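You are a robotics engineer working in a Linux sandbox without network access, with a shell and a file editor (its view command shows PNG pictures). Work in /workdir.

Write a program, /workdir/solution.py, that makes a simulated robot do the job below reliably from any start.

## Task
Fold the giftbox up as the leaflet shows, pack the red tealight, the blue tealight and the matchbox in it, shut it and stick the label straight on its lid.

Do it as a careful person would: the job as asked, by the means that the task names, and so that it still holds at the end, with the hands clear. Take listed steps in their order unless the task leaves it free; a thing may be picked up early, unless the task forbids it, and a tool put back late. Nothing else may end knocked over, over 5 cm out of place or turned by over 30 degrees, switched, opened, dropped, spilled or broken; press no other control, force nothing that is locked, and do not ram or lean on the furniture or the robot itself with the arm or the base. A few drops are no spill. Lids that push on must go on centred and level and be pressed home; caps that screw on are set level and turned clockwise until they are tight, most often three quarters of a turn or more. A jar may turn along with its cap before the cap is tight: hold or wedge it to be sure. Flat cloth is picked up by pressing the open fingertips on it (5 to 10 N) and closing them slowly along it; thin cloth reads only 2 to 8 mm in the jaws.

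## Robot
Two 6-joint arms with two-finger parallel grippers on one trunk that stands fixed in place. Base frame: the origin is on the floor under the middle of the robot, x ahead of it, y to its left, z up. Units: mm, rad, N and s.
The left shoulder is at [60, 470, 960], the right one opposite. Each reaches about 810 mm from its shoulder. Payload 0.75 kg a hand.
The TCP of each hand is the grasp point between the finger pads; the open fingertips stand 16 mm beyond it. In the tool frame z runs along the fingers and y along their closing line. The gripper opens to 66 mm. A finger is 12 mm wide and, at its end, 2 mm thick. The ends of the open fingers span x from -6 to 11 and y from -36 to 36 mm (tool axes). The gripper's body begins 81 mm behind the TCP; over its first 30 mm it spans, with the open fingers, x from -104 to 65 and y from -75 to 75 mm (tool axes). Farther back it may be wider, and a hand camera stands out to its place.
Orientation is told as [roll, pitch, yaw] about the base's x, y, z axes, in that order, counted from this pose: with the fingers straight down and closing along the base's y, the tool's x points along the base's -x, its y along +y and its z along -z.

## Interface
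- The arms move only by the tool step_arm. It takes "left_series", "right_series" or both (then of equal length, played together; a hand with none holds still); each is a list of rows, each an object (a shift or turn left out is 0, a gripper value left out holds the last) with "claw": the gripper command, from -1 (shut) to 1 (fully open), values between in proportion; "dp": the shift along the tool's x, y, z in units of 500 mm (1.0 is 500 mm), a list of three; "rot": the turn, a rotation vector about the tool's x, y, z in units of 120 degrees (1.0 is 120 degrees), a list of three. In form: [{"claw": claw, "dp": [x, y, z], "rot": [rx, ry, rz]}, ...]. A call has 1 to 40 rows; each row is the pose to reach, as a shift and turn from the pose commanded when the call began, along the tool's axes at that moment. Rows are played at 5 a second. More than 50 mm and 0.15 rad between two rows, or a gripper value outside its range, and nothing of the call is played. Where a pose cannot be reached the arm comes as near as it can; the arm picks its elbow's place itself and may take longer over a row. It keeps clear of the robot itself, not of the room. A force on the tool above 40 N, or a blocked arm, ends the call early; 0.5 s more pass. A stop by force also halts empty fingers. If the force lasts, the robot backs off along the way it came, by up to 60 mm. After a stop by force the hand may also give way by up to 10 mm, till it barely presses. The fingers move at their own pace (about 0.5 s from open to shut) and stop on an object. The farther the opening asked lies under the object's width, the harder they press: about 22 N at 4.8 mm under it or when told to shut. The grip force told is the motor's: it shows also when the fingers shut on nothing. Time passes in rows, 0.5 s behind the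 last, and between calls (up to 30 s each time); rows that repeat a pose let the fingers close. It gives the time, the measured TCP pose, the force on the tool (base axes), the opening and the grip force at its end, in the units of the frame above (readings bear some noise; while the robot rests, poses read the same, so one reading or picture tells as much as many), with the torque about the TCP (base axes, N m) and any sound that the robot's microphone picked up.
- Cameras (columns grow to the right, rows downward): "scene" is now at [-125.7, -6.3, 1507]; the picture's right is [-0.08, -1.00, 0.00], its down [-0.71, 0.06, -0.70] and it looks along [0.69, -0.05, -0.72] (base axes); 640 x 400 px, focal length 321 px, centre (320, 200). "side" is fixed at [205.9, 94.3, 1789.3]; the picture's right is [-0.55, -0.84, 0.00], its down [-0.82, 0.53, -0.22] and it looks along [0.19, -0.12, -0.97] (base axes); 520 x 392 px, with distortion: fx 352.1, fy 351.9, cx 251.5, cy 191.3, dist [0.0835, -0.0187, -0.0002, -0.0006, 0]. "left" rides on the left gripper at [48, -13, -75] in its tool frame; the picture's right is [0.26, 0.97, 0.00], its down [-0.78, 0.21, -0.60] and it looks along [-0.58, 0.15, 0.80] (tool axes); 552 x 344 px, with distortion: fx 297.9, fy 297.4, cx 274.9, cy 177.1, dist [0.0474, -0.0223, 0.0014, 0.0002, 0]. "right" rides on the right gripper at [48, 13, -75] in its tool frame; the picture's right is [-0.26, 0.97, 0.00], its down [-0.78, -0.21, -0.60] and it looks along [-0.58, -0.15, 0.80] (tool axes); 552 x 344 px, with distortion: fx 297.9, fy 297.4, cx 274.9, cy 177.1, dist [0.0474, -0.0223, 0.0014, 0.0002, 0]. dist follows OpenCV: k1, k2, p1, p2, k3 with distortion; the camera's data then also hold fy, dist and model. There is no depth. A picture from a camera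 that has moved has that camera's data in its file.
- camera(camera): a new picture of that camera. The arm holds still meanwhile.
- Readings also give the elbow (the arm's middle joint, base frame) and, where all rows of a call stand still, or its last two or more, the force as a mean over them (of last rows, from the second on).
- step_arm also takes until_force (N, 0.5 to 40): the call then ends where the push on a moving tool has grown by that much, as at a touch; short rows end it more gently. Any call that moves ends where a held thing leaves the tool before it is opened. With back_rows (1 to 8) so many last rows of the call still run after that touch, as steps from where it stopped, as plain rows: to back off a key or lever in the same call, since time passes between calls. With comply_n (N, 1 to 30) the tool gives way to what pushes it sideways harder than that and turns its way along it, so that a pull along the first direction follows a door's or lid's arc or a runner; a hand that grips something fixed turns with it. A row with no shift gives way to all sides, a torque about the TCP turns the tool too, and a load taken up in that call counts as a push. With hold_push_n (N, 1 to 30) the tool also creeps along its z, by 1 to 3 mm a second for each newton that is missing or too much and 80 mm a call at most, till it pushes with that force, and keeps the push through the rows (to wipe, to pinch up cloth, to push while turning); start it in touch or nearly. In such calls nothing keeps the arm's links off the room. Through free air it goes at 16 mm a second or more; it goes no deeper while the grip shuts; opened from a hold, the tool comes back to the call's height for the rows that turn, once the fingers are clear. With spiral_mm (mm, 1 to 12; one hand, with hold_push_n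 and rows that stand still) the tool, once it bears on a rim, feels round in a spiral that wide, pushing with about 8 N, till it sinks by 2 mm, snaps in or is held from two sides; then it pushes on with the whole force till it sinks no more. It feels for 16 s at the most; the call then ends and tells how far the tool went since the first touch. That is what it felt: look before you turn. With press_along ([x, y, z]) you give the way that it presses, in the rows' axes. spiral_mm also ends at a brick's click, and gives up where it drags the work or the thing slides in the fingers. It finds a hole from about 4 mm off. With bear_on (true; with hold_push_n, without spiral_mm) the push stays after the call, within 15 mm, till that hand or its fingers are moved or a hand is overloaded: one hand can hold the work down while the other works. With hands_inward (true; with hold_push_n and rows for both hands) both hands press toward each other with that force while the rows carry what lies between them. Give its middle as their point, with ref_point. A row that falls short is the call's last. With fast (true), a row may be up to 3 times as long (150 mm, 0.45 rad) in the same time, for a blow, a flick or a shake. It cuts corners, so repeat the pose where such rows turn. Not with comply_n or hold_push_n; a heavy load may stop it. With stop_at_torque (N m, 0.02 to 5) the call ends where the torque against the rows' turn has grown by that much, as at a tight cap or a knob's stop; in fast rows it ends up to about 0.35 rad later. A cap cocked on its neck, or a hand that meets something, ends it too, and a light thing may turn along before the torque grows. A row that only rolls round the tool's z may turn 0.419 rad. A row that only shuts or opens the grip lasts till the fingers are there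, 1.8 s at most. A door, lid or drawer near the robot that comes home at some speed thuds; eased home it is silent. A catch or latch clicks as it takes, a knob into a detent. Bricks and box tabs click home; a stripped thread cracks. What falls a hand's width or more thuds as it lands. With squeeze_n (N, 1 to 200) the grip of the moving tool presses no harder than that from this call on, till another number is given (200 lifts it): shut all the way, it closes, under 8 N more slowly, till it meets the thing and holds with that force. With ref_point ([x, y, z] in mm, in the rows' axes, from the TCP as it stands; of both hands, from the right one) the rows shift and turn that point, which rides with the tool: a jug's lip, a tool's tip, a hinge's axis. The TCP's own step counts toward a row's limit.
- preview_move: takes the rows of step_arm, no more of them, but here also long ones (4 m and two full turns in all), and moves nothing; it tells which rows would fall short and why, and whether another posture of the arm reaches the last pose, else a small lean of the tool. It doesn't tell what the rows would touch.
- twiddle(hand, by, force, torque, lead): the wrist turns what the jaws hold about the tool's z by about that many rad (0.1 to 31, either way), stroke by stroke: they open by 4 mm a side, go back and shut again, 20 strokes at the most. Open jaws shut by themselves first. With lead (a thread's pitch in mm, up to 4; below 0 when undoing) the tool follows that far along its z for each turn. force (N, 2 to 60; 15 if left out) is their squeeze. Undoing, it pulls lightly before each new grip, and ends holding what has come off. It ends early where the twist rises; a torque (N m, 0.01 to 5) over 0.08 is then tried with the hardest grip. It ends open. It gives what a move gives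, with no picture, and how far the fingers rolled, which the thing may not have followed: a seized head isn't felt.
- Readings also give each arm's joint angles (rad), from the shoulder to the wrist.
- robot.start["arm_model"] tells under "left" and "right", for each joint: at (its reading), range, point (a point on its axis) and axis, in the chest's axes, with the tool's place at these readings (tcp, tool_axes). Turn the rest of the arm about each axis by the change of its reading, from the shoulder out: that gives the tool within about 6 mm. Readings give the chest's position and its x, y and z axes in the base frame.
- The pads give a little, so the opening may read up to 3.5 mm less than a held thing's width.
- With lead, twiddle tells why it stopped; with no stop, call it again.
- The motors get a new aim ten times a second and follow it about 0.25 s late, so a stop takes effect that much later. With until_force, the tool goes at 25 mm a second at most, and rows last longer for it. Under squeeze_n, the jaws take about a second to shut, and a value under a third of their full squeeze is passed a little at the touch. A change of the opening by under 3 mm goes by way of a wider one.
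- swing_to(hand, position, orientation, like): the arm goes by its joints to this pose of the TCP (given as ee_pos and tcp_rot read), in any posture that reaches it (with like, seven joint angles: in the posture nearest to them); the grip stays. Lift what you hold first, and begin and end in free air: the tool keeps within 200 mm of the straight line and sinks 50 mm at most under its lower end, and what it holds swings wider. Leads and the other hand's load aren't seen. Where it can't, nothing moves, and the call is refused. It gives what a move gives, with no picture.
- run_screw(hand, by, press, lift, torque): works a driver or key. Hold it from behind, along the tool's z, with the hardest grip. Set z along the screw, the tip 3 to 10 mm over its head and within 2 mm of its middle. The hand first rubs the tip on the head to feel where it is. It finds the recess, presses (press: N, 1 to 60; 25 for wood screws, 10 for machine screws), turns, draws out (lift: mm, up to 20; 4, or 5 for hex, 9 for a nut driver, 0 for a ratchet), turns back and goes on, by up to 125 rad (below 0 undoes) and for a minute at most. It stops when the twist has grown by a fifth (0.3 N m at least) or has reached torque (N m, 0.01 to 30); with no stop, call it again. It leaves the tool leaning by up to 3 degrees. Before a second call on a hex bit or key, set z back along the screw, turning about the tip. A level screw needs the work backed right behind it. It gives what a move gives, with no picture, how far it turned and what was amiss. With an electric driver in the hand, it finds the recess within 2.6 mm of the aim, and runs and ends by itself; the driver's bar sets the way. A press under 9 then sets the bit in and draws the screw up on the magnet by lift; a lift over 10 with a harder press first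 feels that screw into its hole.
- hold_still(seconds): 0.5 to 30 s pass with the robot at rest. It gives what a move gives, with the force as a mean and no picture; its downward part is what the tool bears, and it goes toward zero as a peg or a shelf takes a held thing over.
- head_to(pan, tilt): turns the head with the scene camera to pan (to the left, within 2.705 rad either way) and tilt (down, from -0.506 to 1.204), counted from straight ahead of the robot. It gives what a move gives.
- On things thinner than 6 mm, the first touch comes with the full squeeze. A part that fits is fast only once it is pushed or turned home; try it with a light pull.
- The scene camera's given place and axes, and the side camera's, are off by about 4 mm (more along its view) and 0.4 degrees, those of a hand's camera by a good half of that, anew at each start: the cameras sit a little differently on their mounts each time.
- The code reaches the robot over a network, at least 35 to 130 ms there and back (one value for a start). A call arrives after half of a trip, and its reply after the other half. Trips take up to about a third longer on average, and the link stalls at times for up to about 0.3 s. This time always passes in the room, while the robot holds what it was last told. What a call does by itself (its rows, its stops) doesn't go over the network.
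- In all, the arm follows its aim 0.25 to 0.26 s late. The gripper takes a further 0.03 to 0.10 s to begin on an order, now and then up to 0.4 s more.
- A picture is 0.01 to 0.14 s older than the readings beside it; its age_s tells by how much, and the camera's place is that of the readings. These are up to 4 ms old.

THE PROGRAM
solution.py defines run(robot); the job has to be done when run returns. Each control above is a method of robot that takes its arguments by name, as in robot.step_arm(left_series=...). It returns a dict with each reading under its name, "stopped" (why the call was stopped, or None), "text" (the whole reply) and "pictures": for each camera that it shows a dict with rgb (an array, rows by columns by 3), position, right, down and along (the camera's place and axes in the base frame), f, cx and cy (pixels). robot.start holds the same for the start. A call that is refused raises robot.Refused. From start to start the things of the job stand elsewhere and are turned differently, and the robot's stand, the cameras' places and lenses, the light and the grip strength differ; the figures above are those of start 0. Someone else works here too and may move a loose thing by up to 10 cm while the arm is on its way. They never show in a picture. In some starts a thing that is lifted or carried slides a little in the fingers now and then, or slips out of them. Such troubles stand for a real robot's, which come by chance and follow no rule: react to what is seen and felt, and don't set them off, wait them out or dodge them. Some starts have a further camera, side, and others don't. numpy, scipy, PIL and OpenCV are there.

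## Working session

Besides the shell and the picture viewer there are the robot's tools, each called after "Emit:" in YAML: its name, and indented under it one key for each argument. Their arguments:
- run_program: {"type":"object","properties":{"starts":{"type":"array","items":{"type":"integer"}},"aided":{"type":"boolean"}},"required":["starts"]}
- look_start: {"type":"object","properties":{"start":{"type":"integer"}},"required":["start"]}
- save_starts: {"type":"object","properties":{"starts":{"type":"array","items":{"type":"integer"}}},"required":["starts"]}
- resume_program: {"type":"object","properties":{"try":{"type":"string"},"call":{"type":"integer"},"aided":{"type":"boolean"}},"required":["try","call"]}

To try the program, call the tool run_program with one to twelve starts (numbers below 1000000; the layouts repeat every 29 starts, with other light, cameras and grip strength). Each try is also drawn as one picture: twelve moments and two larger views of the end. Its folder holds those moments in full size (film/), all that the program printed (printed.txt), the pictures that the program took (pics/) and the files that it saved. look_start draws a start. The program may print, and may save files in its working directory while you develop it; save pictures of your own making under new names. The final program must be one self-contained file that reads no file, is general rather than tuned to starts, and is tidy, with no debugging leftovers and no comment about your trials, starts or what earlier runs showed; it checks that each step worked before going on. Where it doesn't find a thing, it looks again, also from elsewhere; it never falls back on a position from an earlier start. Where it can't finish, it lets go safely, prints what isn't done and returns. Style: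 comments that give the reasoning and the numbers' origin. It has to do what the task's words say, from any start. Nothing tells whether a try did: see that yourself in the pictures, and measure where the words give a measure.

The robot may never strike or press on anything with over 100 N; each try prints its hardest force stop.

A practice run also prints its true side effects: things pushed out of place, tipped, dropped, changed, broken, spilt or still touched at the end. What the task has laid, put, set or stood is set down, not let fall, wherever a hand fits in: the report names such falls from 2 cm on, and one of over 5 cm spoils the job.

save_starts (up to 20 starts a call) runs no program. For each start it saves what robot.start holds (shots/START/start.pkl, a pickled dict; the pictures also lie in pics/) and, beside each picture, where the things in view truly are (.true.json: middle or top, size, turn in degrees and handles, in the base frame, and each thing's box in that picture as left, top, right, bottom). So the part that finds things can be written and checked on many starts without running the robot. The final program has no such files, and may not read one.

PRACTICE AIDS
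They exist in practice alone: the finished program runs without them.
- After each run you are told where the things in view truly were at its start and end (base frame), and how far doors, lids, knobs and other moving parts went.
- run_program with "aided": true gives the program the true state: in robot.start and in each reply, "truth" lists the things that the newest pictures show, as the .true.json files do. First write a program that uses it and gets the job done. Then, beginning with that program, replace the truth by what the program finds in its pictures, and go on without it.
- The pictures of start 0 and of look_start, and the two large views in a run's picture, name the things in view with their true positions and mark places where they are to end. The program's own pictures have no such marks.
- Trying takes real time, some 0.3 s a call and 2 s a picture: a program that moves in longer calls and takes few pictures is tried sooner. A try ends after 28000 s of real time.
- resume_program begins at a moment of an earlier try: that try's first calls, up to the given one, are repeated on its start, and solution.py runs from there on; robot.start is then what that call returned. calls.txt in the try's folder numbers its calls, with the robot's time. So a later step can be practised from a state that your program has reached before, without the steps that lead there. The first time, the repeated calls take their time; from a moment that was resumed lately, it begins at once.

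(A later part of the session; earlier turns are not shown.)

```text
truly, parts that move: giftbox right back ear turns from 90 (shut) to 0 (open) degrees: 0 at the start, -27.6 to 146.8 on the way, 89.4 at the end; giftbox right lid wing turns from 90 (shut) to 0 (open) degrees: 0 at the start, 0 to 4.6 on the way, 0.8 at the end; giftbox right wall top turns from 90 (shut) to 0 (open) degrees: -0 at the start, -0.7 to 90.8 on the way, 89.6 at the end; giftbox right outer wall turns from 90 (shut) to 0 (open) degrees: 0 at the start, -0.1 to 90.5 on the way, 89.4 at the end; giftbox right inner wall turns from 90 (shut) to 0 (open) degrees: -0 at the start, -0 to 106.4 on the way, 89.6 at the end; giftbox back wall turns from 90 (shut) to 0 (open) degrees: -0 at the start, -0.1 to 92.3 on the way, 89.8 at the end; giftbox right front ear turns from 90 (shut) to 0 (open) degrees: -0 at the start, -24.2 to 152.6 on the way, 89.3 at the end; giftbox lid turns from 90 (shut) to 0 (open) degrees: -0 at the start, -0.3 to 11.2 on the way, 0.9 at the end
253 FAR t555 l e[-0.6  1.1 -1.1] F[-2 -3  0] o65.9 | box off [ 3.  8. -4.] t0
422 RETRY lock_side -1 [90, 90, 41] t909 l e[-0.7  0.6 -1.2] F[-2 -5  0] o65.8 | 
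445 MISHAP lock_side stopped in row 1 (left hand): the force on the tool passed its limit at 49 N (the readings are from after the stop); the commanded pose is now the measured one t950 l e[0. 0. 0.] F[4 4 0] o59.9 | Lin -22, Lout
453 RETRY lock_side -1 [90, 90, -3] t960 l e[-1.2  0.7 -0.5] F[-3 -4  0] o66.0 | 
540 MISHAP pack the red tealight has moved t1092 l e[-1.6  0.1  3.5] F[0 1 2] o65.9 | 
572 MISHAP pack out of reach t1125 l e[-0.4  0.1 -0.4] F[ 0  0 -4] o53.6 | 
592 MISHAP pack out of reach t1147 l e[-0.5 -0.3 -2.3] F[-1  0 -3] o53.7 | 
611 MISHAP pack out of reach t1169 l e[-0.5 -0.6 -2. ] F[ 0 -1 -3] o53.6 | 
632 MISHAP pack out of reach t1192 l e[-0.5 -0.8 -1.2] F[ 0  0 -2] o53.4 | 
653 MISHAP pack out of reach t1215 l e[-1.4  1.1 -0.4] F[-1  0 -3] o53.5 | 
674 MISHAP pack out of reach t1239 l e[-0.2 -0.5 -1.8] F[ 1  0 -3] o53.5 | 
FAILED 683 Unfinished('the blue tealight could not be moved') ['pack_things:2025', 'handle:1761']
n 683 robot 1251 cpu 59 real 2736

start 8: the program ran to its end; ended at 1122 s after 521 calls; force stops 0; side effects: giftbox is still touched; picture: runs/098_start8/film.png
truly, at the start (base frame, mm): giftbox middle [389.0, -100.0, 749.0], turned -90.0 degrees; red tealight middle [297.0, 187.0, 759.0], turned -146.0 degrees; giftbox inside top [393.0, -100.0, 750.0], turned -90.0 degrees; blue tealight middle [607.0, 264.0, 759.0], turned 77.0 degrees; matchbox middle [491.0, 130.0, 756.0], turned 141.0 degrees; label middle [443.0, -405.0, 823.0], turned -90.0 degrees; giftbox right outer wall middle [389.0, -239.0, 749.0], turned to 0.0 degrees (shut 90.0, open 0.0); giftbox right front ear middle [321.0, -233.0, 749.0], turned to -0.0 degrees (shut 90.0, open 0.0); giftbox front wall middle [320.0, -100.0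, 749.0], turned to 0.0 degrees (shut 90.0, open 0.0); giftbox right wall top middle [389.0, -265.0, 749.0], turned to -0.0 degrees (shut 90.0, open 0.0); giftbox right back ear middle [457.0, -233.0, 749.0], turned to 0.0 degrees (shut 90.0, open 0.0); giftbox back wall middle [459.0, -100.0, 749.0], turned to -0.0 degrees (shut 90.0, open 0.0); green project board middle [454.0, -100.0, 744.0], turned -90.0 degrees; giftbox right inner wall middle [389.0, -290.0, 749.0], turned to -0.0 degrees (shut 90.0, open 0.0); giftbox right lid wing middle [528.0, -224.0, 749.0], turned to 0.0 degrees (shut 90.0, open 0.0); giftbox lid middle [527.0, -100.0, 749.0], turned to -0.0 degrees (shut 90.0, open 0.0)
truly, at the end (base frame, mm): giftbox middle [406.0, -51.0, 749.0], turned -95.0 degrees; red tealight middle [312.0, 256.0, 759.0], turned -146.0 degrees; giftbox inside top [410.0, -51.0, 750.0], turned -95.0 degrees; blue tealight middle [608.0, 264.0, 759.0], turned 77.0 degrees; matchbox middle [496.0, 208.0, 756.0], turned 142.0 degrees; label middle [444.0, -405.0, 823.0], turned -90.0 degrees; giftbox right inner wall middle [396.0, -161.0, 773.0], turned to 91.1 degrees (shut 90.0, open 0.0); giftbox right outer wall middle [395.0, -166.0, 773.0], turned to 89.4 degrees (shut 90.0, open 0.0); giftbox right front ear middle [370.0, -161.0, 770.0], turned to 89.4 degrees (shut 90.0, open 0.0); giftbox right back ear middle [422.0, -166.0, 770.0], turned to 89.4 degrees (shut 90.0, open 0.0); giftbox right wall top middle [396.0, -164.0, 796.0], turned to 88.1 degrees (shut 90.0, open 0.0); green project board middle [455.0, -100.0, 744.0], turned -90.0 degrees; giftbox front wall middle [361.0, -46.0, 772.0], turned to 91.4 degrees (shut 90.0, open 0.0); giftbox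 back wall middle [452.0, -55.0, 773.0], turned to 91.2 degrees (shut 90.0, open 0.0); giftbox right lid wing middle [437.0, -179.0, 842.0], turned to 1.1 degrees (shut 90.0, open 0.0); giftbox lid middle [449.0, -55.0, 841.0], turned to 1.4 degrees (shut 90.0, open 0.0)
truly, parts that move: giftbox right outer wall turns from 90 (shut) to 0 (open) degrees: 0 at the start, -0.1 to 90.5 on the way, 89.4 at the end; giftbox right front ear turns from 90 (shut) to 0 (open) degrees: -0 at the start, -27.7 to 151.6 on the way, 89.4 at the end; giftbox front wall turns from 90 (shut) to 0 (open) degrees: 0 at the start, 0 to 149.1 on the way, 91.4 at the end; giftbox right wall top turns from 90 (shut) to 0 (open) degrees: -0 at the start, -0.7 to 89.2 on the way, 88.1 at the end; giftbox right back ear turns from 90 (shut) to 0 (open) degrees: 0 at the start, -27.6 to 144.4 on the way, 89.4 at the end; giftbox back wall turns from 90 (shut) to 0 (open) degrees: -0 at the start, -0.7 to 151.8 on the way, 91.2 at the end; giftbox right inner wall turns from 90 (shut) to 0 (open) degrees: -0 at the start, -0 to 106.6 on the way, 91.1 at the end; giftbox right lid wing turns from 90 (shut) to 0 (open) degrees: 0 at the start, 0 to 4.2 on the way, 1.1 at the end
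154 RETRY break_wall -1 [13] t276 l e[-0.1 -0.5 -2.2] F[-2 -5  0] o66.3 | 
283 FAR t630 l e[ 0.2  0.4 -1.1] F[-3 -4 -1] o65.6 | box off [ 4.8 10.1 -4. ] t0
445 RETRY lock_side -1 [90, 90, 62] t984 l e[-0.1  0.6 -0.8] F[-3 -5  0] o65.9 | 
485 RETRY lock_side -1 [90, 90, 11] t1055 l e[ 0.3  0.3 -1. ] F[-2 -5  0] o66.0 | 
521 RETRY lock_side -1 [90, 90, 12] t1122 l e[-0.3  0.3 -0.7] F[-2 -5 -1] o65.7 | 
FAILED 521 Unfinished("the card does not stay folded at [('outer', -1), ('top', -1), ('inner', -1)]") ['fold_sides:2017', 'bring:1370']
n 521 robot 1122 cpu 47 real 2367

start 12: the program ran to its end; ended at 1308 s after 614 calls; force stops 0; side effects: none; picture: runs/098_start12/film.png
truly, at the start (base frame, mm): giftbox middle [390.0, 16.0, 749.0], turned -90.0 degrees; red tealight middle [286.0, 314.0, 759.0], turned 52.0 degrees; giftbox inside top [394.0, 16.0, 750.0], turned -90.0 degrees; blue tealight middle [598.0, 227.0, 759.0], turned -91.0 degrees; matchbox middle [449.0, 394.0, 756.0], turned -60.0 degrees; label middle [444.0, -288.0, 823.0], turned -90.0 degrees; giftbox right front ear middle [323.0, -116.0, 749.0], turned to -0.0 degrees (shut 90.0, open 0.0); giftbox right outer wall middle [390.0, -123.0, 749.0], turned to 0.0 degrees (shut 90.0, open 0.0); giftbox right wall top middle [390.0, -149.0, 749.0], turned to -0.0 degrees (shut 90.0, open 0.0); giftbox front wall middle [321.0, 16.0, 749.0], turned to 0.0 degrees (shut 90.0, open 0.0); giftbox right inner wall middle [390.0, -174.0, 749.0], turned to -0.0 degrees (shut 90.0, open 0.0); giftbox left inner wall middle [390.0, 207.0, 749.0], turned to -0.0 degrees (shut 90.0, open 0.0); giftbox right back ear middle [458.0, -116.0, 749.0], turned to 0.0 degrees (shut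 90.0, open 0.0); giftbox left wall top middle [390.0, 182.0, 749.0], turned to -0.0 degrees (shut 90.0, open 0.0); giftbox back wall middle [460.0, 17.0, 749.0], turned to -0.0 degrees (shut 90.0, open 0.0); green project board middle [455.0, 17.0, 744.0], turned -90.0 degrees
truly, at the end (base frame, mm): giftbox middle [387.0, 83.0, 749.0], turned -88.0 degrees; red tealight middle [387.0, 140.0, 761.0], turned -35.0 degrees; giftbox inside top [391.0, 83.0, 750.0], turned -88.0 degrees; blue tealight middle [392.0, 27.0, 761.0], turned -137.0 degrees; matchbox middle [391.0, 86.0, 758.0], turned -179.0 degrees; label middle [388.0, 63.0, 795.0], turned -87.0 degrees; giftbox right wall top middle [391.0, -30.0, 796.0], turned to 87.6 degrees (shut 90.0, open 0.0); giftbox right outer wall middle [391.0, -33.0, 773.0], turned to 89.4 degrees (shut 90.0, open 0.0); giftbox right inner wall middle [390.0, -28.0, 773.0], turned to 91.5 degrees (shut 90.0, open 0.0); giftbox right lid wing middle [389.0, -22.0, 777.0], turned to 96.9 degrees (shut 90.0, open 0.0); giftbox right front ear middle [361.0, -31.0, 773.0], turned to 89.3 degrees (shut 90.0, open 0.0); label feeder middle [498.0, -287.0, 785.0], turned -90.0 degrees; giftbox left wall top middle [384.0, 197.0, 796.0], turned to 88.7 degrees (shut 90.0, open 0.0); green project board middle [457.0, 18.0, 744.0], turned -90.0 degrees; giftbox left front ear middle [354.0, 196.0, 773.0], turned to 89.3 degrees (shut 90.0, open 0.0); giftbox left outer wall middle [384.0, 199.0, 773.0], turned to 89.4 degrees (shut 90.0, open 0.0)
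truly, parts that move: giftbox right front ear turns from 90 (shut) to 0 (open) degrees: -0 at the start, -19.6 to 147.2 on the way, 89.3 at the end; giftbox right outer wall turns from 90 (shut) to 0 (open) degrees: 0 at the start, 0 to 90.5 on the way, 89.4 at the end; giftbox right wall top turns from 90 (shut) to 0 (open) degrees: -0 at the start, -0.6 to 88.2 on the way, 87.6 at the end; giftbox front wall turns from 90 (shut) to 0 (open) degrees: 0 at the start, -0.1 to 145.9 on the way, 82.9 at the end; giftbox right inner wall turns from 90 (shut) to 0 (open) degrees: -0 at the start, -0 to 108.1 on the way, 91.5 at the end; giftbox left inner wall turns from 90 (shut) to 0 (open) degrees: -0 at the start, -0 to 105.7 on the way, 90.4 at the end; giftbox right back ear turns from 90 (shut) to 0 (open) degrees: 0 at the start, -27.6 to 147 on the way, 89.4 at the end; giftbox left wall top turns from 90 (shut) to 0 (open) degrees: -0 at the start, -0 to 89.7 on the way, 88.7 at the end
518 RETRY fold_tuck -1 [32] t1091 l e[-1.5  0.3 -1.4] F[-1 -4  0] o65.9 | 
DONE label [20.   0.3 47. ] yaw 1.0 tilt 3 size [75.0, 62.0, 0.0]
n 614 robot 1308 cpu 60 real 2664

start 1: the program ran to its end; ended at 1302 s after 600 calls; force stops 0; side effects: none; picture: runs/098_start1/film.png
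truly, at the start (base frame, mm): giftbox middle [323.0, 53.0, 749.0], turned -96.0 degrees; red tealight middle [361.0, 357.0, 759.0], turned -160.0 degrees; giftbox inside top [327.0, 53.0, 750.0], turned -96.0 degrees; blue tealight middle [469.0, 260.0, 759.0], turned -169.0 degrees; matchbox middle [556.0, 298.0, 756.0], turned 178.0 degrees; label middle [396.0, -327.0, 823.0], turned -90.0 degrees; giftbox right outer wall middle [309.0, -86.0, 749.0], turned to 0.0 degrees (shut 90.0, open 0.0); giftbox right front ear middle [243.0, -72.0, 749.0], turned to -0.0 degrees (shut 90.0, open 0.0); giftbox left inner wall middle [341.0, 243.0, 749.0], turned to -0.0 degrees (shut 90.0, open 0.0); giftbox front wall middle [254.0, 60.0, 749.0], turned to 0.0 degrees (shut 90.0, open 0.0); giftbox right wall top middle [307.0, -111.0, 749.0], turned to -0.0 degrees (shut 90.0, open 0.0); giftbox left wall top middle [339.0, 218.0, 749.0], turned to -0.0 degrees (shut 90.0, open 0.0); giftbox right back ear middle [377.0, -86.0, 749.0], turned to 0.0 degrees (shut 90.0, open 0.0); giftbox left outer wall middle [336.0, 192.0, 749.0], turned to 0.0 degrees (shut 90.0, open 0.0); giftbox right inner wall middle [304.0, -136.0, 749.0], turned to -0.0 degrees (shut 90.0, open 0.0); giftbox left back ear middle [403.0, 179.0, 749.0], turned to 0.0 degrees (shut 90.0, open 0.0)
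truly, at the end (base frame, mm): giftbox middle [402.0, 45.0, 749.0], turned -88.0 degrees; red tealight middle [401.0, 102.0, 761.0], turned 127.0 degrees; giftbox inside top [406.0, 45.0, 750.0], turned -88.0 degrees; blue tealight middle [407.0, -10.0, 761.0], turned 176.0 degrees; matchbox middle [405.0, 47.0, 758.0], turned -178.0 degrees; label middle [401.0, 27.0, 795.0], turned -89.0 degrees; giftbox right wall top middle [406.0, -69.0, 796.0], turned to 88.3 degrees (shut 90.0, open 0.0); giftbox right outer wall middle [406.0, -71.0, 773.0], turned to 89.4 degrees (shut 90.0, open 0.0); giftbox right inner wall middle [406.0, -66.0, 773.0], turned to 90.8 degrees (shut 90.0, open 0.0); giftbox right front ear middle [377.0, -70.0, 773.0], turned to 89.3 degrees (shut 90.0, open 0.0); giftbox right lid wing middle [405.0, -61.0, 777.0], turned to 97.9 degrees (shut 90.0, open 0.0); giftbox right back ear middle [432.0, -68.0, 770.0], turned to 89.4 degrees (shut 90.0, open 0.0); label feeder middle [449.0, -326.0, 785.0], turned -90.0 degrees; green project board middle [409.0, -21.0, 744.0], turned -90.0 degrees; giftbox lid middle [402.0, 45.0, 794.0], turned to 91.0 degrees (shut 90.0, open 0.0); giftbox left wall top middle [398.0, 158.0, 796.0], turned to 87.2 degrees (shut 90.0, open 0.0)
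truly, parts that move: giftbox right outer wall turns from 90 (shut) to 0 (open) degrees: 0 at the start, 0 to 90.6 on the way, 89.4 at the end; giftbox right front ear turns from 90 (shut) to 0 (open) degrees: -0 at the start, -23.3 to 149.3 on the way, 89.3 at the end; giftbox left inner wall turns from 90 (shut) to 0 (open) degrees: -0 at the start, -0 to 110.9 on the way, 91.9 at the end; giftbox front wall turns from 90 (shut) to 0 (open) degrees: 0 at the start, 0 to 147.1 on the way, 82.8 at the end; giftbox right wall top turns from 90 (shut) to 0 (open) degrees: -0 at the start, -0.7 to 89.2 on the way, 88.3 at the end; giftbox left wall top turns from 90 (shut) to 0 (open) degrees: -0 at the start, -0 to 88.5 on the way, 87.2 at the end; giftbox right back ear turns from 90 (shut) to 0 (open) degrees: 0 at the start, -27.6 to 147.7 on the way, 89.4 at the end; giftbox left outer wall turns from 90 (shut) to 0 (open) degrees: 0 at the start, -2.3 to 90.5 on the way, 89.4 at the end
449 MISHAP pack the blue tealight has moved t978 l e[1.  1.3 1.4] F[1 1 3] o65.8 | 
DONE label [18.  -1.6 47. ] yaw -1.0 tilt 3 size [75.0, 62.0, 0.0]
n 600 robot 1301 cpu 53 real 2698

start 18: the program ran to its end; ended at 98 s after 66 calls; force stops 0; side effects: none; picture: runs/098_start18/film.png
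truly, at the start (base frame, mm): giftbox middle [389.0, -50.0, 749.0], turned -90.0 degrees; red tealight middle [645.0, 223.0, 756.0], turned -77.0 degrees; giftbox inside top [393.0, -50.0, 750.0], turned -90.0 degrees; blue tealight middle [434.0, 254.0, 759.0], turned 139.0 degrees; matchbox middle [467.0, 169.0, 756.0], turned 80.0 degrees; label middle [443.0, -355.0, 823.0], turned -90.0 degrees; giftbox left front ear middle [321.0, 83.0, 749.0], turned to -0.0 degrees (shut 90.0, open 0.0); giftbox left inner wall middle [389.0, 140.0, 749.0], turned to -0.0 degrees (shut 90.0, open 0.0); giftbox left wall top middle [389.0, 115.0, 749.0], turned to -0.0 degrees (shut 90.0, open 0.0); giftbox left outer wall middle [389.0, 89.0, 749.0], turned to 0.0 degrees (shut 90.0, open 0.0); giftbox right front ear middle [321.0, -183.0, 749.0], turned to -0.0 degrees (shut 90.0, open 0.0); giftbox left back ear middle [457.0, 83.0, 749.0], turned to 0.0 degrees (shut 90.0, open 0.0); giftbox right outer wall middle [389.0, -189.0, 749.0], turned to 0.0 degrees (shut 90.0, open 0.0); giftbox right wall top middle [389.0, -215.0, 749.0], turned to -0.0 degrees (shut 90.0, open 0.0); giftbox front wall middle [320.0, -50.0, 749.0], turned to 0.0 degrees (shut 90.0, open 0.0); giftbox right inner wall middle [389.0, -240.0, 749.0], turned to -0.0 degrees (shut 90.0, open 0.0)
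truly, at the end (base frame, mm): giftbox middle [389.0, -50.0, 749.0], turned -90.0 degrees; red tealight middle [704.0, 147.0, 751.0], turned -102.0 degrees; giftbox inside top [393.0, -50.0, 750.0], turned -90.0 degrees; blue tealight middle [434.0, 254.0, 759.0], turned 139.0 degrees; matchbox middle [467.0, 169.0, 756.0], turned 80.0 degrees; label middle [443.0, -355.0, 823.0], turned -90.0 degrees; giftbox left lid wing middle [528.0, 74.0, 749.0], turned to 0.0 degrees (shut 90.0, open 0.0); giftbox left back ear middle [457.0, 83.0, 749.0], turned to 0.0 degrees (shut 90.0, open 0.0); giftbox tuck flap middle [592.0, -50.0, 749.0], turned to -0.0 degrees (shut 90.0, open 0.0); giftbox left inner wall middle [389.0, 140.0, 749.0], turned to -0.0 degrees (shut 90.0, open 0.0); giftbox left wall top middle [389.0, 115.0, 749.0], turned to -0.0 degrees (shut 90.0, open 0.0); giftbox lid middle [527.0, -50.0, 749.0], turned to -0.0 degrees (shut 90.0, open 0.0); giftbox left outer wall middle [389.0, 89.0, 749.0], turned to 0.0 degrees (shut 90.0, open 0.0); giftbox back wall middle [459.0, -50.0, 749.0], turned to -0.0 degrees (shut 90.0, open 0.0); green project board middle [454.0, -50.0, 744.0], turned -90.0 degrees; label feeder middle [495.0, -355.0, 785.0], turned -90.0 degrees
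truly, parts that move: giftbox left front ear turns from 90 (shut) to 0 (open) degrees: -0 at the start, -0 to -0 on the way, -0 at the end; giftbox left inner wall turns from 90 (shut) to 0 (open) degrees: -0 at the start, -0 to -0 on the way, -0 at the end; giftbox left wall top turns from 90 (shut) to 0 (open) degrees: -0 at the start, -0 to -0 on the way, -0 at the end; giftbox left outer wall turns from 90 (shut) to 0 (open) degrees: 0 at the start, 0 to 0 on the way, 0 at the end; giftbox right front ear turns from 90 (shut) to 0 (open) degrees: -0 at the start, -0 to -0 on the way, -0 at the end; giftbox left back ear turns from 90 (shut) to 0 (open) degrees: 0 at the start, 0 to 0 on the way, 0 at the end; giftbox right outer wall turns from 90 (shut) to 0 (open) degrees: 0 at the start, 0 to 0 on the way, 0 at the end; giftbox right wall top turns from 90 (shut) to 0 (open) degrees: -0 at the start, -0 to -0 on the way, -0 at the end
54 MISHAP set_aside the red tealight has moved t91 l e[-1.7 -0.2  1. ] F[0 0 3] o66.2 | 
56 MISHAP set_aside out of reach t92 l e[ 0.2  0.9 -1.3] F[ 0  0 -2] o66.2 | 
58 MISHAP set_aside out of reach t94 l e[ 1.9 -2.   0.8] F[ -6 -10   0] o66.2 | 
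60 MISHAP set_aside out of reach t95 l e[-2.3  1.4  1.1] F[ -4 -10  -1] o66.2 | 
62 MISHAP set_aside out of reach t96 l e[-2.5 -0.1 -2.4] F[0 1 1] o66.2 | 
64 MISHAP set_aside out of reach t97 l e[-1.6  0.1  0.5] F[ -6 -10   0] o66.2 | 
FAILED 66 Unfinished('the red tealight could not be moved') ['lay_out:1990', 'clear_away:1798', 'handle:1761']
n 66 robot 98 cpu 9 real 241

start 28: the program ran to its end; ended at 835 s after 385 calls; force stops 1, the hardest at 40 N; side effects: giftbox is still touched; picture: runs/098_start28/film.png
truly, at the start (base frame, mm): giftbox middle [289.0, 0.0, 749.0], turned -90.0 degrees; red tealight middle [455.0, 377.0, 759.0], turned 54.0 degrees; giftbox inside top [293.0, 0.0, 750.0], turned -90.0 degrees; blue tealight middle [539.0, 277.0, 757.0], turned -92.0 degrees; matchbox middle [388.0, 208.0, 756.0], turned 27.0 degrees; label middle [343.0, -305.0, 823.0], turned -90.0 degrees; giftbox right outer wall middle [289.0, -139.0, 749.0], turned to 0.0 degrees (shut 90.0, open 0.0); giftbox front wall middle [220.0, 0.0, 749.0], turned to 0.0 degrees (shut 90.0, open 0.0); giftbox back wall middle [359.0, 0.0, 749.0], turned to -0.0 degrees (shut 90.0, open 0.0); giftbox right front ear middle [221.0, -133.0, 749.0], turned to -0.0 degrees (shut 90.0, open 0.0); giftbox right back ear middle [357.0, -133.0, 749.0], turned to 0.0 degrees (shut 90.0, open 0.0); green project board middle [354.0, 0.0, 744.0], turned -90.0 degrees; giftbox right wall top middle [289.0, -165.0, 749.0], turned to -0.0 degrees (shut 90.0, open 0.0); giftbox left inner wall middle [289.0, 190.0, 749.0], turned to -0.0 degrees (shut 90.0, open 0.0); giftbox left wall top middle [289.0, 165.0, 749.0], turned to -0.0 degrees (shut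 90.0, open 0.0); giftbox left outer wall middle [289.0, 139.0, 749.0], turned to 0.0 degrees (shut 90.0, open 0.0)
truly, at the end (base frame, mm): giftbox middle [396.0, 50.0, 749.0], turned -99.0 degrees; red tealight middle [456.0, 377.0, 759.0], turned 54.0 degrees; giftbox inside top [400.0, 50.0, 750.0], turned -99.0 degrees; blue tealight middle [511.0, 310.0, 759.0], turned -92.0 degrees; matchbox middle [368.0, 349.0, 756.0], turned 26.0 degrees; label middle [344.0, -305.0, 823.0], turned -90.0 degrees; giftbox left front ear middle [383.0, 169.0, 774.0], turned to 86.3 degrees (shut 90.0, open 0.0); giftbox left back ear middle [445.0, 160.0, 774.0], turned to 84.1 degrees (shut 90.0, open 0.0); giftbox left outer wall middle [418.0, 188.0, 749.0], turned to 1.2 degrees (shut 90.0, open 0.0); giftbox front wall middle [346.0, 58.0, 772.0], turned to 78.5 degrees (shut 90.0, open 0.0); giftbox back wall middle [446.0, 43.0, 772.0], turned to 79.4 degrees (shut 90.0, open 0.0); giftbox left wall top middle [422.0, 213.0, 751.0], turned to 32.9 degrees (shut 90.0, open 0.0); giftbox left lid wing middle [478.0, 164.0, 841.0], turned to 0.1 degrees (shut 90.0, open 0.0); giftbox left inner wall middle [425.0, 232.0, 768.0], turned to 6.5 degrees (shut 90.0, open 0.0); giftbox lid middle [459.0, 41.0, 839.0], turned to -0.2 degrees (shut 90.0, open 0.0); green project board middle [355.0, 0.0, 744.0], turned -90.0 degrees
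truly, parts that move: giftbox right outer wall turns from 90 (shut) to 0 (open) degrees: 0 at the start, 0 to 1 on the way, 0 at the end; giftbox front wall turns from 90 (shut) to 0 (open) degrees: 0 at the start, 0 to 150.1 on the way, 78.5 at the end; giftbox back wall turns from 90 (shut) to 0 (open) degrees: -0 at the start, -0.1 to 151.5 on the way, 79.4 at the end; giftbox right front ear turns from 90 (shut) to 0 (open) degrees: -0 at the start, -29.4 to 149.4 on the way, 87.7 at the end; giftbox right back ear turns from 90 (shut) to 0 (open) degrees: 0 at the start, -27.6 to 146.7 on the way, 87.1 at the end; giftbox right wall top turns from 90 (shut) to 0 (open) degrees: -0 at the start, -0.7 to 1.3 on the way, 0 at the end; giftbox left inner wall turns from 90 (shut) to 0 (open) degrees: -0 at the start, -0 to 18.1 on the way, 6.5 at the end; giftbox left wall top turns from 90 (shut) to 0 (open) degrees: -0 at the start, -0 to 61.6 on the way, 32.9 at the end
136 FAR t221 l e[-0.1  1.1 -2.6] F[-2 -3  0] o65.9 | box off [-1.  -9.5 -3. ] t0
272 MISHAP fold_ear stopped in row 19 (left hand): the force on the tool passed its limit at 40 N (the readings are from after the stop); the commanded pose is now the measured one t563 l e[0. 0. 0.] F[ 0 -2  5] o0.0 | Lfear 39, L
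280 FAR t574 l e[-1.3 -0.4 -0.9] F[-2 -4  0] o66.0 | box off [11.5 13.4 -6. ] t0
280 RETRY fold_ear -1 [19] t574 l e[-1.2 -0.5 -0.9] F[-1 -4  0] o66.0 | 
318 MISHAP fold_ear out of reach t666 r e[0. 0. 0.] F[-4  2 -3] o0.0 | Rbear 87
353 RETRY crease_flap 1 [0, 0] t756 r e[-0.9  1.1  1.1] F[-4  3 -1] o65.9 | 
370 RETRY crease_flap 1 [0, 0] t796 r e[-0.4 -0.   0.9] F[-4  3 -1] o66.0 | 
385 RETRY crease_flap 1 [0, 0] t835 r e[0.  1.1 1.2] F[-4  3 -1] o65.9 | 
FAILED 385 Unfinished("the card does not stay folded at [('top', 1), ('inner', 1)]") ['fold_sides:2013', 'bring:1370']
n 385 robot 835 cpu 33 real 1917

start 24: the program ran to its end; ended at 401 s after 233 calls; force stops 0; side effects: giftbox is still touched; picture: runs/098_start24/film.png
truly, at the start (base frame, mm): giftbox middle [392.0, -21.0, 749.0], turned -90.0 degrees; red tealight middle [567.0, 389.0, 759.0], turned 119.0 degrees; giftbox inside top [396.0, -21.0, 750.0], turned -90.0 degrees; blue tealight middle [563.0, 262.0, 759.0], turned 56.0 degrees; matchbox middle [350.0, 247.0, 756.0], turned 88.0 degrees; label middle [487.0, -288.0, 823.0], turned -90.0 degrees; giftbox left inner wall middle [394.0, 169.0, 749.0], turned to -0.0 degrees (shut 90.0, open 0.0); giftbox left wall top middle [393.0, 144.0, 749.0], turned to -0.0 degrees (shut 90.0, open 0.0); giftbox left outer wall middle [393.0, 118.0, 749.0], turned to 0.0 degrees (shut 90.0, open 0.0); giftbox left front ear middle [325.0, 112.0, 749.0], turned to -0.0 degrees (shut 90.0, open 0.0); giftbox left back ear middle [461.0, 111.0, 749.0], turned to 0.0 degrees (shut 90.0, open 0.0); giftbox front wall middle [323.0, -21.0, 749.0], turned to 0.0 degrees (shut 90.0, open 0.0); giftbox right front ear middle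 [324.0, -154.0, 749.0], turned to 0.0 degrees (shut 90.0, open 0.0); giftbox left lid wing middle [533.0, 102.0, 749.0], turned to 0.0 degrees (shut 90.0, open 0.0); giftbox right outer wall middle [392.0, -161.0, 749.0], turned to 0.0 degrees (shut 90.0, open 0.0); giftbox right wall top middle [391.0, -187.0, 749.0], turned to -0.0 degrees (shut 90.0, open 0.0)
truly, at the end (base frame, mm): giftbox middle [371.0, 77.0, 749.0], turned -93.0 degrees; red tealight middle [567.0, 390.0, 759.0], turned 119.0 degrees; giftbox inside top [375.0, 76.0, 750.0], turned -93.0 degrees; blue tealight middle [506.0, 322.0, 759.0], turned 57.0 degrees; matchbox middle [354.0, 375.0, 756.0], turned 87.0 degrees; label middle [488.0, -287.0, 823.0], turned -90.0 degrees; giftbox back wall middle [441.0, 73.0, 749.0], turned to 0.3 degrees (shut 90.0, open 0.0); giftbox right outer wall middle [364.0, -63.0, 749.0], turned to 0.6 degrees (shut 90.0, open 0.0); giftbox right back ear middle [432.0, -60.0, 749.0], turned to 0.5 degrees (shut 90.0, open 0.0); giftbox front wall middle [302.0, 80.0, 750.0], turned to 1.8 degrees (shut 90.0, open 0.0); green project board middle [501.0, 17.0, 744.0], turned -90.0 degrees; giftbox right wall top middle [362.0, -88.0, 749.0], turned to -0.0 degrees (shut 90.0, open 0.0); giftbox lid middle [509.0, 69.0, 749.0], turned to -0.0 degrees (shut 90.0, open 0.0); giftbox right front ear middle [296.0, -52.0, 750.0], turned to 1.2 degrees (shut 90.0, open 0.0); giftbox right lid wing middle [503.0, -55.0, 749.0], turned to 0.5 degrees (shut 90.0, open 0.0); giftbox right inner wall middle [361.0, -113.0, 750.0], turned to -0.0 degrees (shut 90.0, open 0.0)
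truly, parts that move: giftbox left inner wall turns from 90 (shut) to 0 (open) degrees: -0 at the start, -0 to 15.1 on the way, 4.3 at the end; giftbox left wall top turns from 90 (shut) to 0 (open) degrees: -0 at the start, -0 to 81.1 on the way, 46.7 at the end; giftbox left outer wall turns from 90 (shut) to 0 (open) degrees: 0 at the start, -10.8 to 19.1 on the way, 1.1 at the end; giftbox left front ear turns from 90 (shut) to 0 (open) degrees: -0 at the start, -0 to 1.4 on the way, 1.3 at the end; giftbox left back ear turns from 90 (shut) to 0 (open) degrees: 0 at the start, 0 to 0 on the way, 0 at the end; giftbox front wall turns from 90 (shut) to 0 (open) degrees: 0 at the start, -16.3 to 34.9 on the way, 1.8 at the end; giftbox right front ear turns from 90 (shut) to 0 (open) degrees: 0 at the start, 0 to 1.5 on the way, 1.2 at the end; giftbox left lid wing turns from 90 (shut) to 0 (open) degrees: 0 at the start, 0 to 0 on the way, 0 at the end
167 RETRY break_wall -1 [14] t279 l e[-0.4 -1.  -0.4] F[-1 -4 -2] o66.2 | 
198 RETRY break_wall -1 [12] t339 l e[ 0.1 -0.6 -1.8] F[ 0 -4 -1] o65.6 | 
233 RETRY break_wall -1 [2] t401 l e[ 0.6 -0.5 -1. ] F[-1 -4  0] o66.1 | 
FAILED 233 Unfinished("the card does not stay folded at ['front']") ['raise_walls:2002', 'bring:1370']
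n 233 robot 401 cpu 14 real 925
```

```bash
cd /workdir/runs
cat > ../dev/lg.sh <<'EOF'
#!/bin/bash
# lg.sh run from to
awk -v a=$2 -v b=$3 '{n=$1; if($1=="TEXT"||$1=="STOP")n=$2; if(n>=a&&n<=b)print}' /workdir/runs/$1/log.txt | grep -v " cal \|look: t[0-9]* .*| $" | cut -c1-${4:-175}
EOF
chmod +x ../dev/lg.sh; L=../dev/lg.sh; echo 6; $L 098_start6 225 304; echo 28; $L 098_start28 262 280;  $L 098_start28 340 353; echo 25;  $L 098_start25 395 422; echo 8; $L 098_start8 418 445
```

```text
6
228 look: t509 l e[-1.1 -0.8 -2.1] F[-1 -4 -1] o65.9 | Lbear 85, b 80
228 ok fold_ear -1 [85] t509 l e[-1.1 -0.8 -2.1] F[-1 -4 -1] o65.9 | 
234 ear held t535 l e[-25.   14.5   0.2] F[-20  -6  12] o0.0 | Lfear 107, box off [ 6.  9. -4.] t0
241 look: t547 l e[-0.2  0.3 -2.2] F[-3 -4 -1] o66.0 | Lfear 79, box off [ 6.  9. -4.] t0, f 77
241 FAR t547 l e[-0.2  0.3 -2.2] F[-3 -4 -1] o66.0 | box off [ 6.  9. -4.] t0
241 ok fold_ear -1 [79] t547 l e[-0.2  0.3 -2.2] F[-2 -4 -1] o66.0 | 
254 ear held t586 r e[ 1.1 -1.5 -2.8] F[1 0 2] o0.0 | Rbear 143
261 look: t602 r e[-0.5  0.4 -0.1] F[-4  4 -1] o66.0 | Rbear 85
261 ok fold_ear 1 [85] t602 r e[-0.5  0.4 -0.1] F[-4  4 -1] o66.0 | 
266 ear held t628 r e[-0.4  1.5 -0.5] F[ 5 -2  1] o0.0 | Rfear 149, f 84
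273 look: t639 r e[-0.2 -0.7  0.8] F[-2  1 -1] o65.9 | Rfear 89, f 79
273 ok fold_ear 1 [89] t639 r e[-0.2 -0.7  0.8] F[-2  1 -1] o65.9 | 
281 under t653 r e[1.8 0.8 0.9] F[ 7 -4 10] o65.9 | 
282 lifted t655 r e[ 1.1  0.9 -0.5] F[ 0  0 -4] o38.2 | 
284 creased t666 r e[-1.1 -0.4 -0.9] F[ 4 -2  2] o20.9 | 
290 RETRY crease_flap 1 [0, 0] t678 r e[-0.2 -0.3  1.7] F[-4  5 -1] o65.9 | 
295 under t690 r e[1.9 0.  1. ] F[ 6 -3  6] o65.9 | 
296 lifted t692 r e[ 0.7  1.5 -0.6] F[ 1  0 -3] o37.7 | 
298 creased t702 r e[-0.8  0.3 -0.4] F[ 3 -1  2] o20.3 | 
304 RETRY crease_flap 1 [0, 0] t715 r e[-1.3  1.2 -0.1] F[-4  3 -1] o65.3 | 
28
266 look: t547 l e[-0.6  0.6 -1.1] F[-1 -3  0] o65.9 | Lbear 84
266 ok fold_ear -1 [84] t547 l e[-0.6  0.6 -1.1] F[-1 -3  0] o65.9 | 
   STOP 272 stopped in row 19 (left hand): the force on the tool passed its limit at 40 N (the readings are from after the
272 MISHAP fold_ear stopped in row 19 (left hand): the force on the tool passed its limit at 40 N (the readings are from after the stop); the commanded pose is now the measure
280 look: t574 l e[-1.3 -0.4 -0.9] F[-2 -4  0] o66.0 | Lfear 19, box off [11.5 13.4 -6. ] t0, f 90
280 FAR t574 l e[-1.3 -0.4 -0.9] F[-2 -4  0] o66.0 | box off [11.5 13.4 -6. ] t0
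280 RETRY fold_ear -1 [19] t574 l e[-1.2 -0.5 -0.9] F[-1 -4  0] o66.0 | 
344 under t731 r e[4.1 2.  3.1] F[18 -8 22] o65.6 | 
345 lifted t732 r e[-1.2  2.8 -0.4] F[ 1  0 -4] o38.1 | 
347 creased t744 r e[-0.3  0.3 -0.4] F[ 4 -1  2] o19.7 | 
353 RETRY crease_flap 1 [0, 0] t756 r e[-0.9  1.1  1.1] F[-4  3 -1] o65.9 | 
25
404 look: t877 l e[-1.3  0.3 -2.4] F[-3 -5  0] o66.0 | Lout 40, f 92, lid 2
409 pushed t886 l e[1.4 2.4 2. ] F[-4 -3  1] o56.2 | Lin 19, Lout 89, Ltop 71
410 straddled t887 l e[-2.6  0.4 -0.1] F[-6 -5  2] o37.0 | Lout 90, Ltop 73
411 down t893 l e[3.2 1.2 0.9] F[-2 -2 -1] o13.1 | Lbear 89, Lfear 89, Lin 64, Ltop 99
412 squeezed t896 l e[2.9 1.3 1. ] F[5 4 1] o12.5 | Lin 69, Ltop 95
413 seated t898 l e[2.3 1.1 1.4] F[2 2 1] o11.6 | Lin 77, Ltop 89
422 look: t909 l e[-0.7  0.6 -1.2] F[-2 -5  0] o65.8 | Lin 41
422 RETRY lock_side -1 [90, 90, 41] t909 l e[-0.7  0.6 -1.2] F[-2 -5  0] o65.8 | 
8
427 look: t952 l e[ 0.2  0.8 -1.4] F[-2 -5  0] o66.2 | Lout 40, f 92, lid 2
430 pushed t959 l e[0.1 2.1 1.8] F[-4 -4  2] o56.0 | Lbear 89, Lin 18, Lout 85, Ltop 76
431 straddled t960 l e[-2.8  0.4 -0.7] F[-7 -6  2] o36.6 | Lout 90
   STOP 432 stopped in row 28 (left hand): the held thing left the tool; the commanded pose is now the measured one
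434 down t968 l e[ 0.1  0.2 -0.5] F[ 5  4 -3] o8.1 | Lfear 89, Lin 106, Ltop 73
435 squeezed t971 l e[-0.4  0.1 -0.3] F[5 5 0] o5.8 | Lin 111, Ltop 70
436 seated t973 l e[-0.4  0.1 -0.1] F[-3 -2 -5] o5.9 | Lin 109, Ltop 72
445 look: t984 l e[-0.1  0.6 -0.8] F[-3 -5  0] o65.9 | Lin 62, Lout 88, b 89
445 RETRY lock_side -1 [90, 90, 62] t984 l e[-0.1  0.6 -0.8] F[-3 -5  0] o65.9 | 
```

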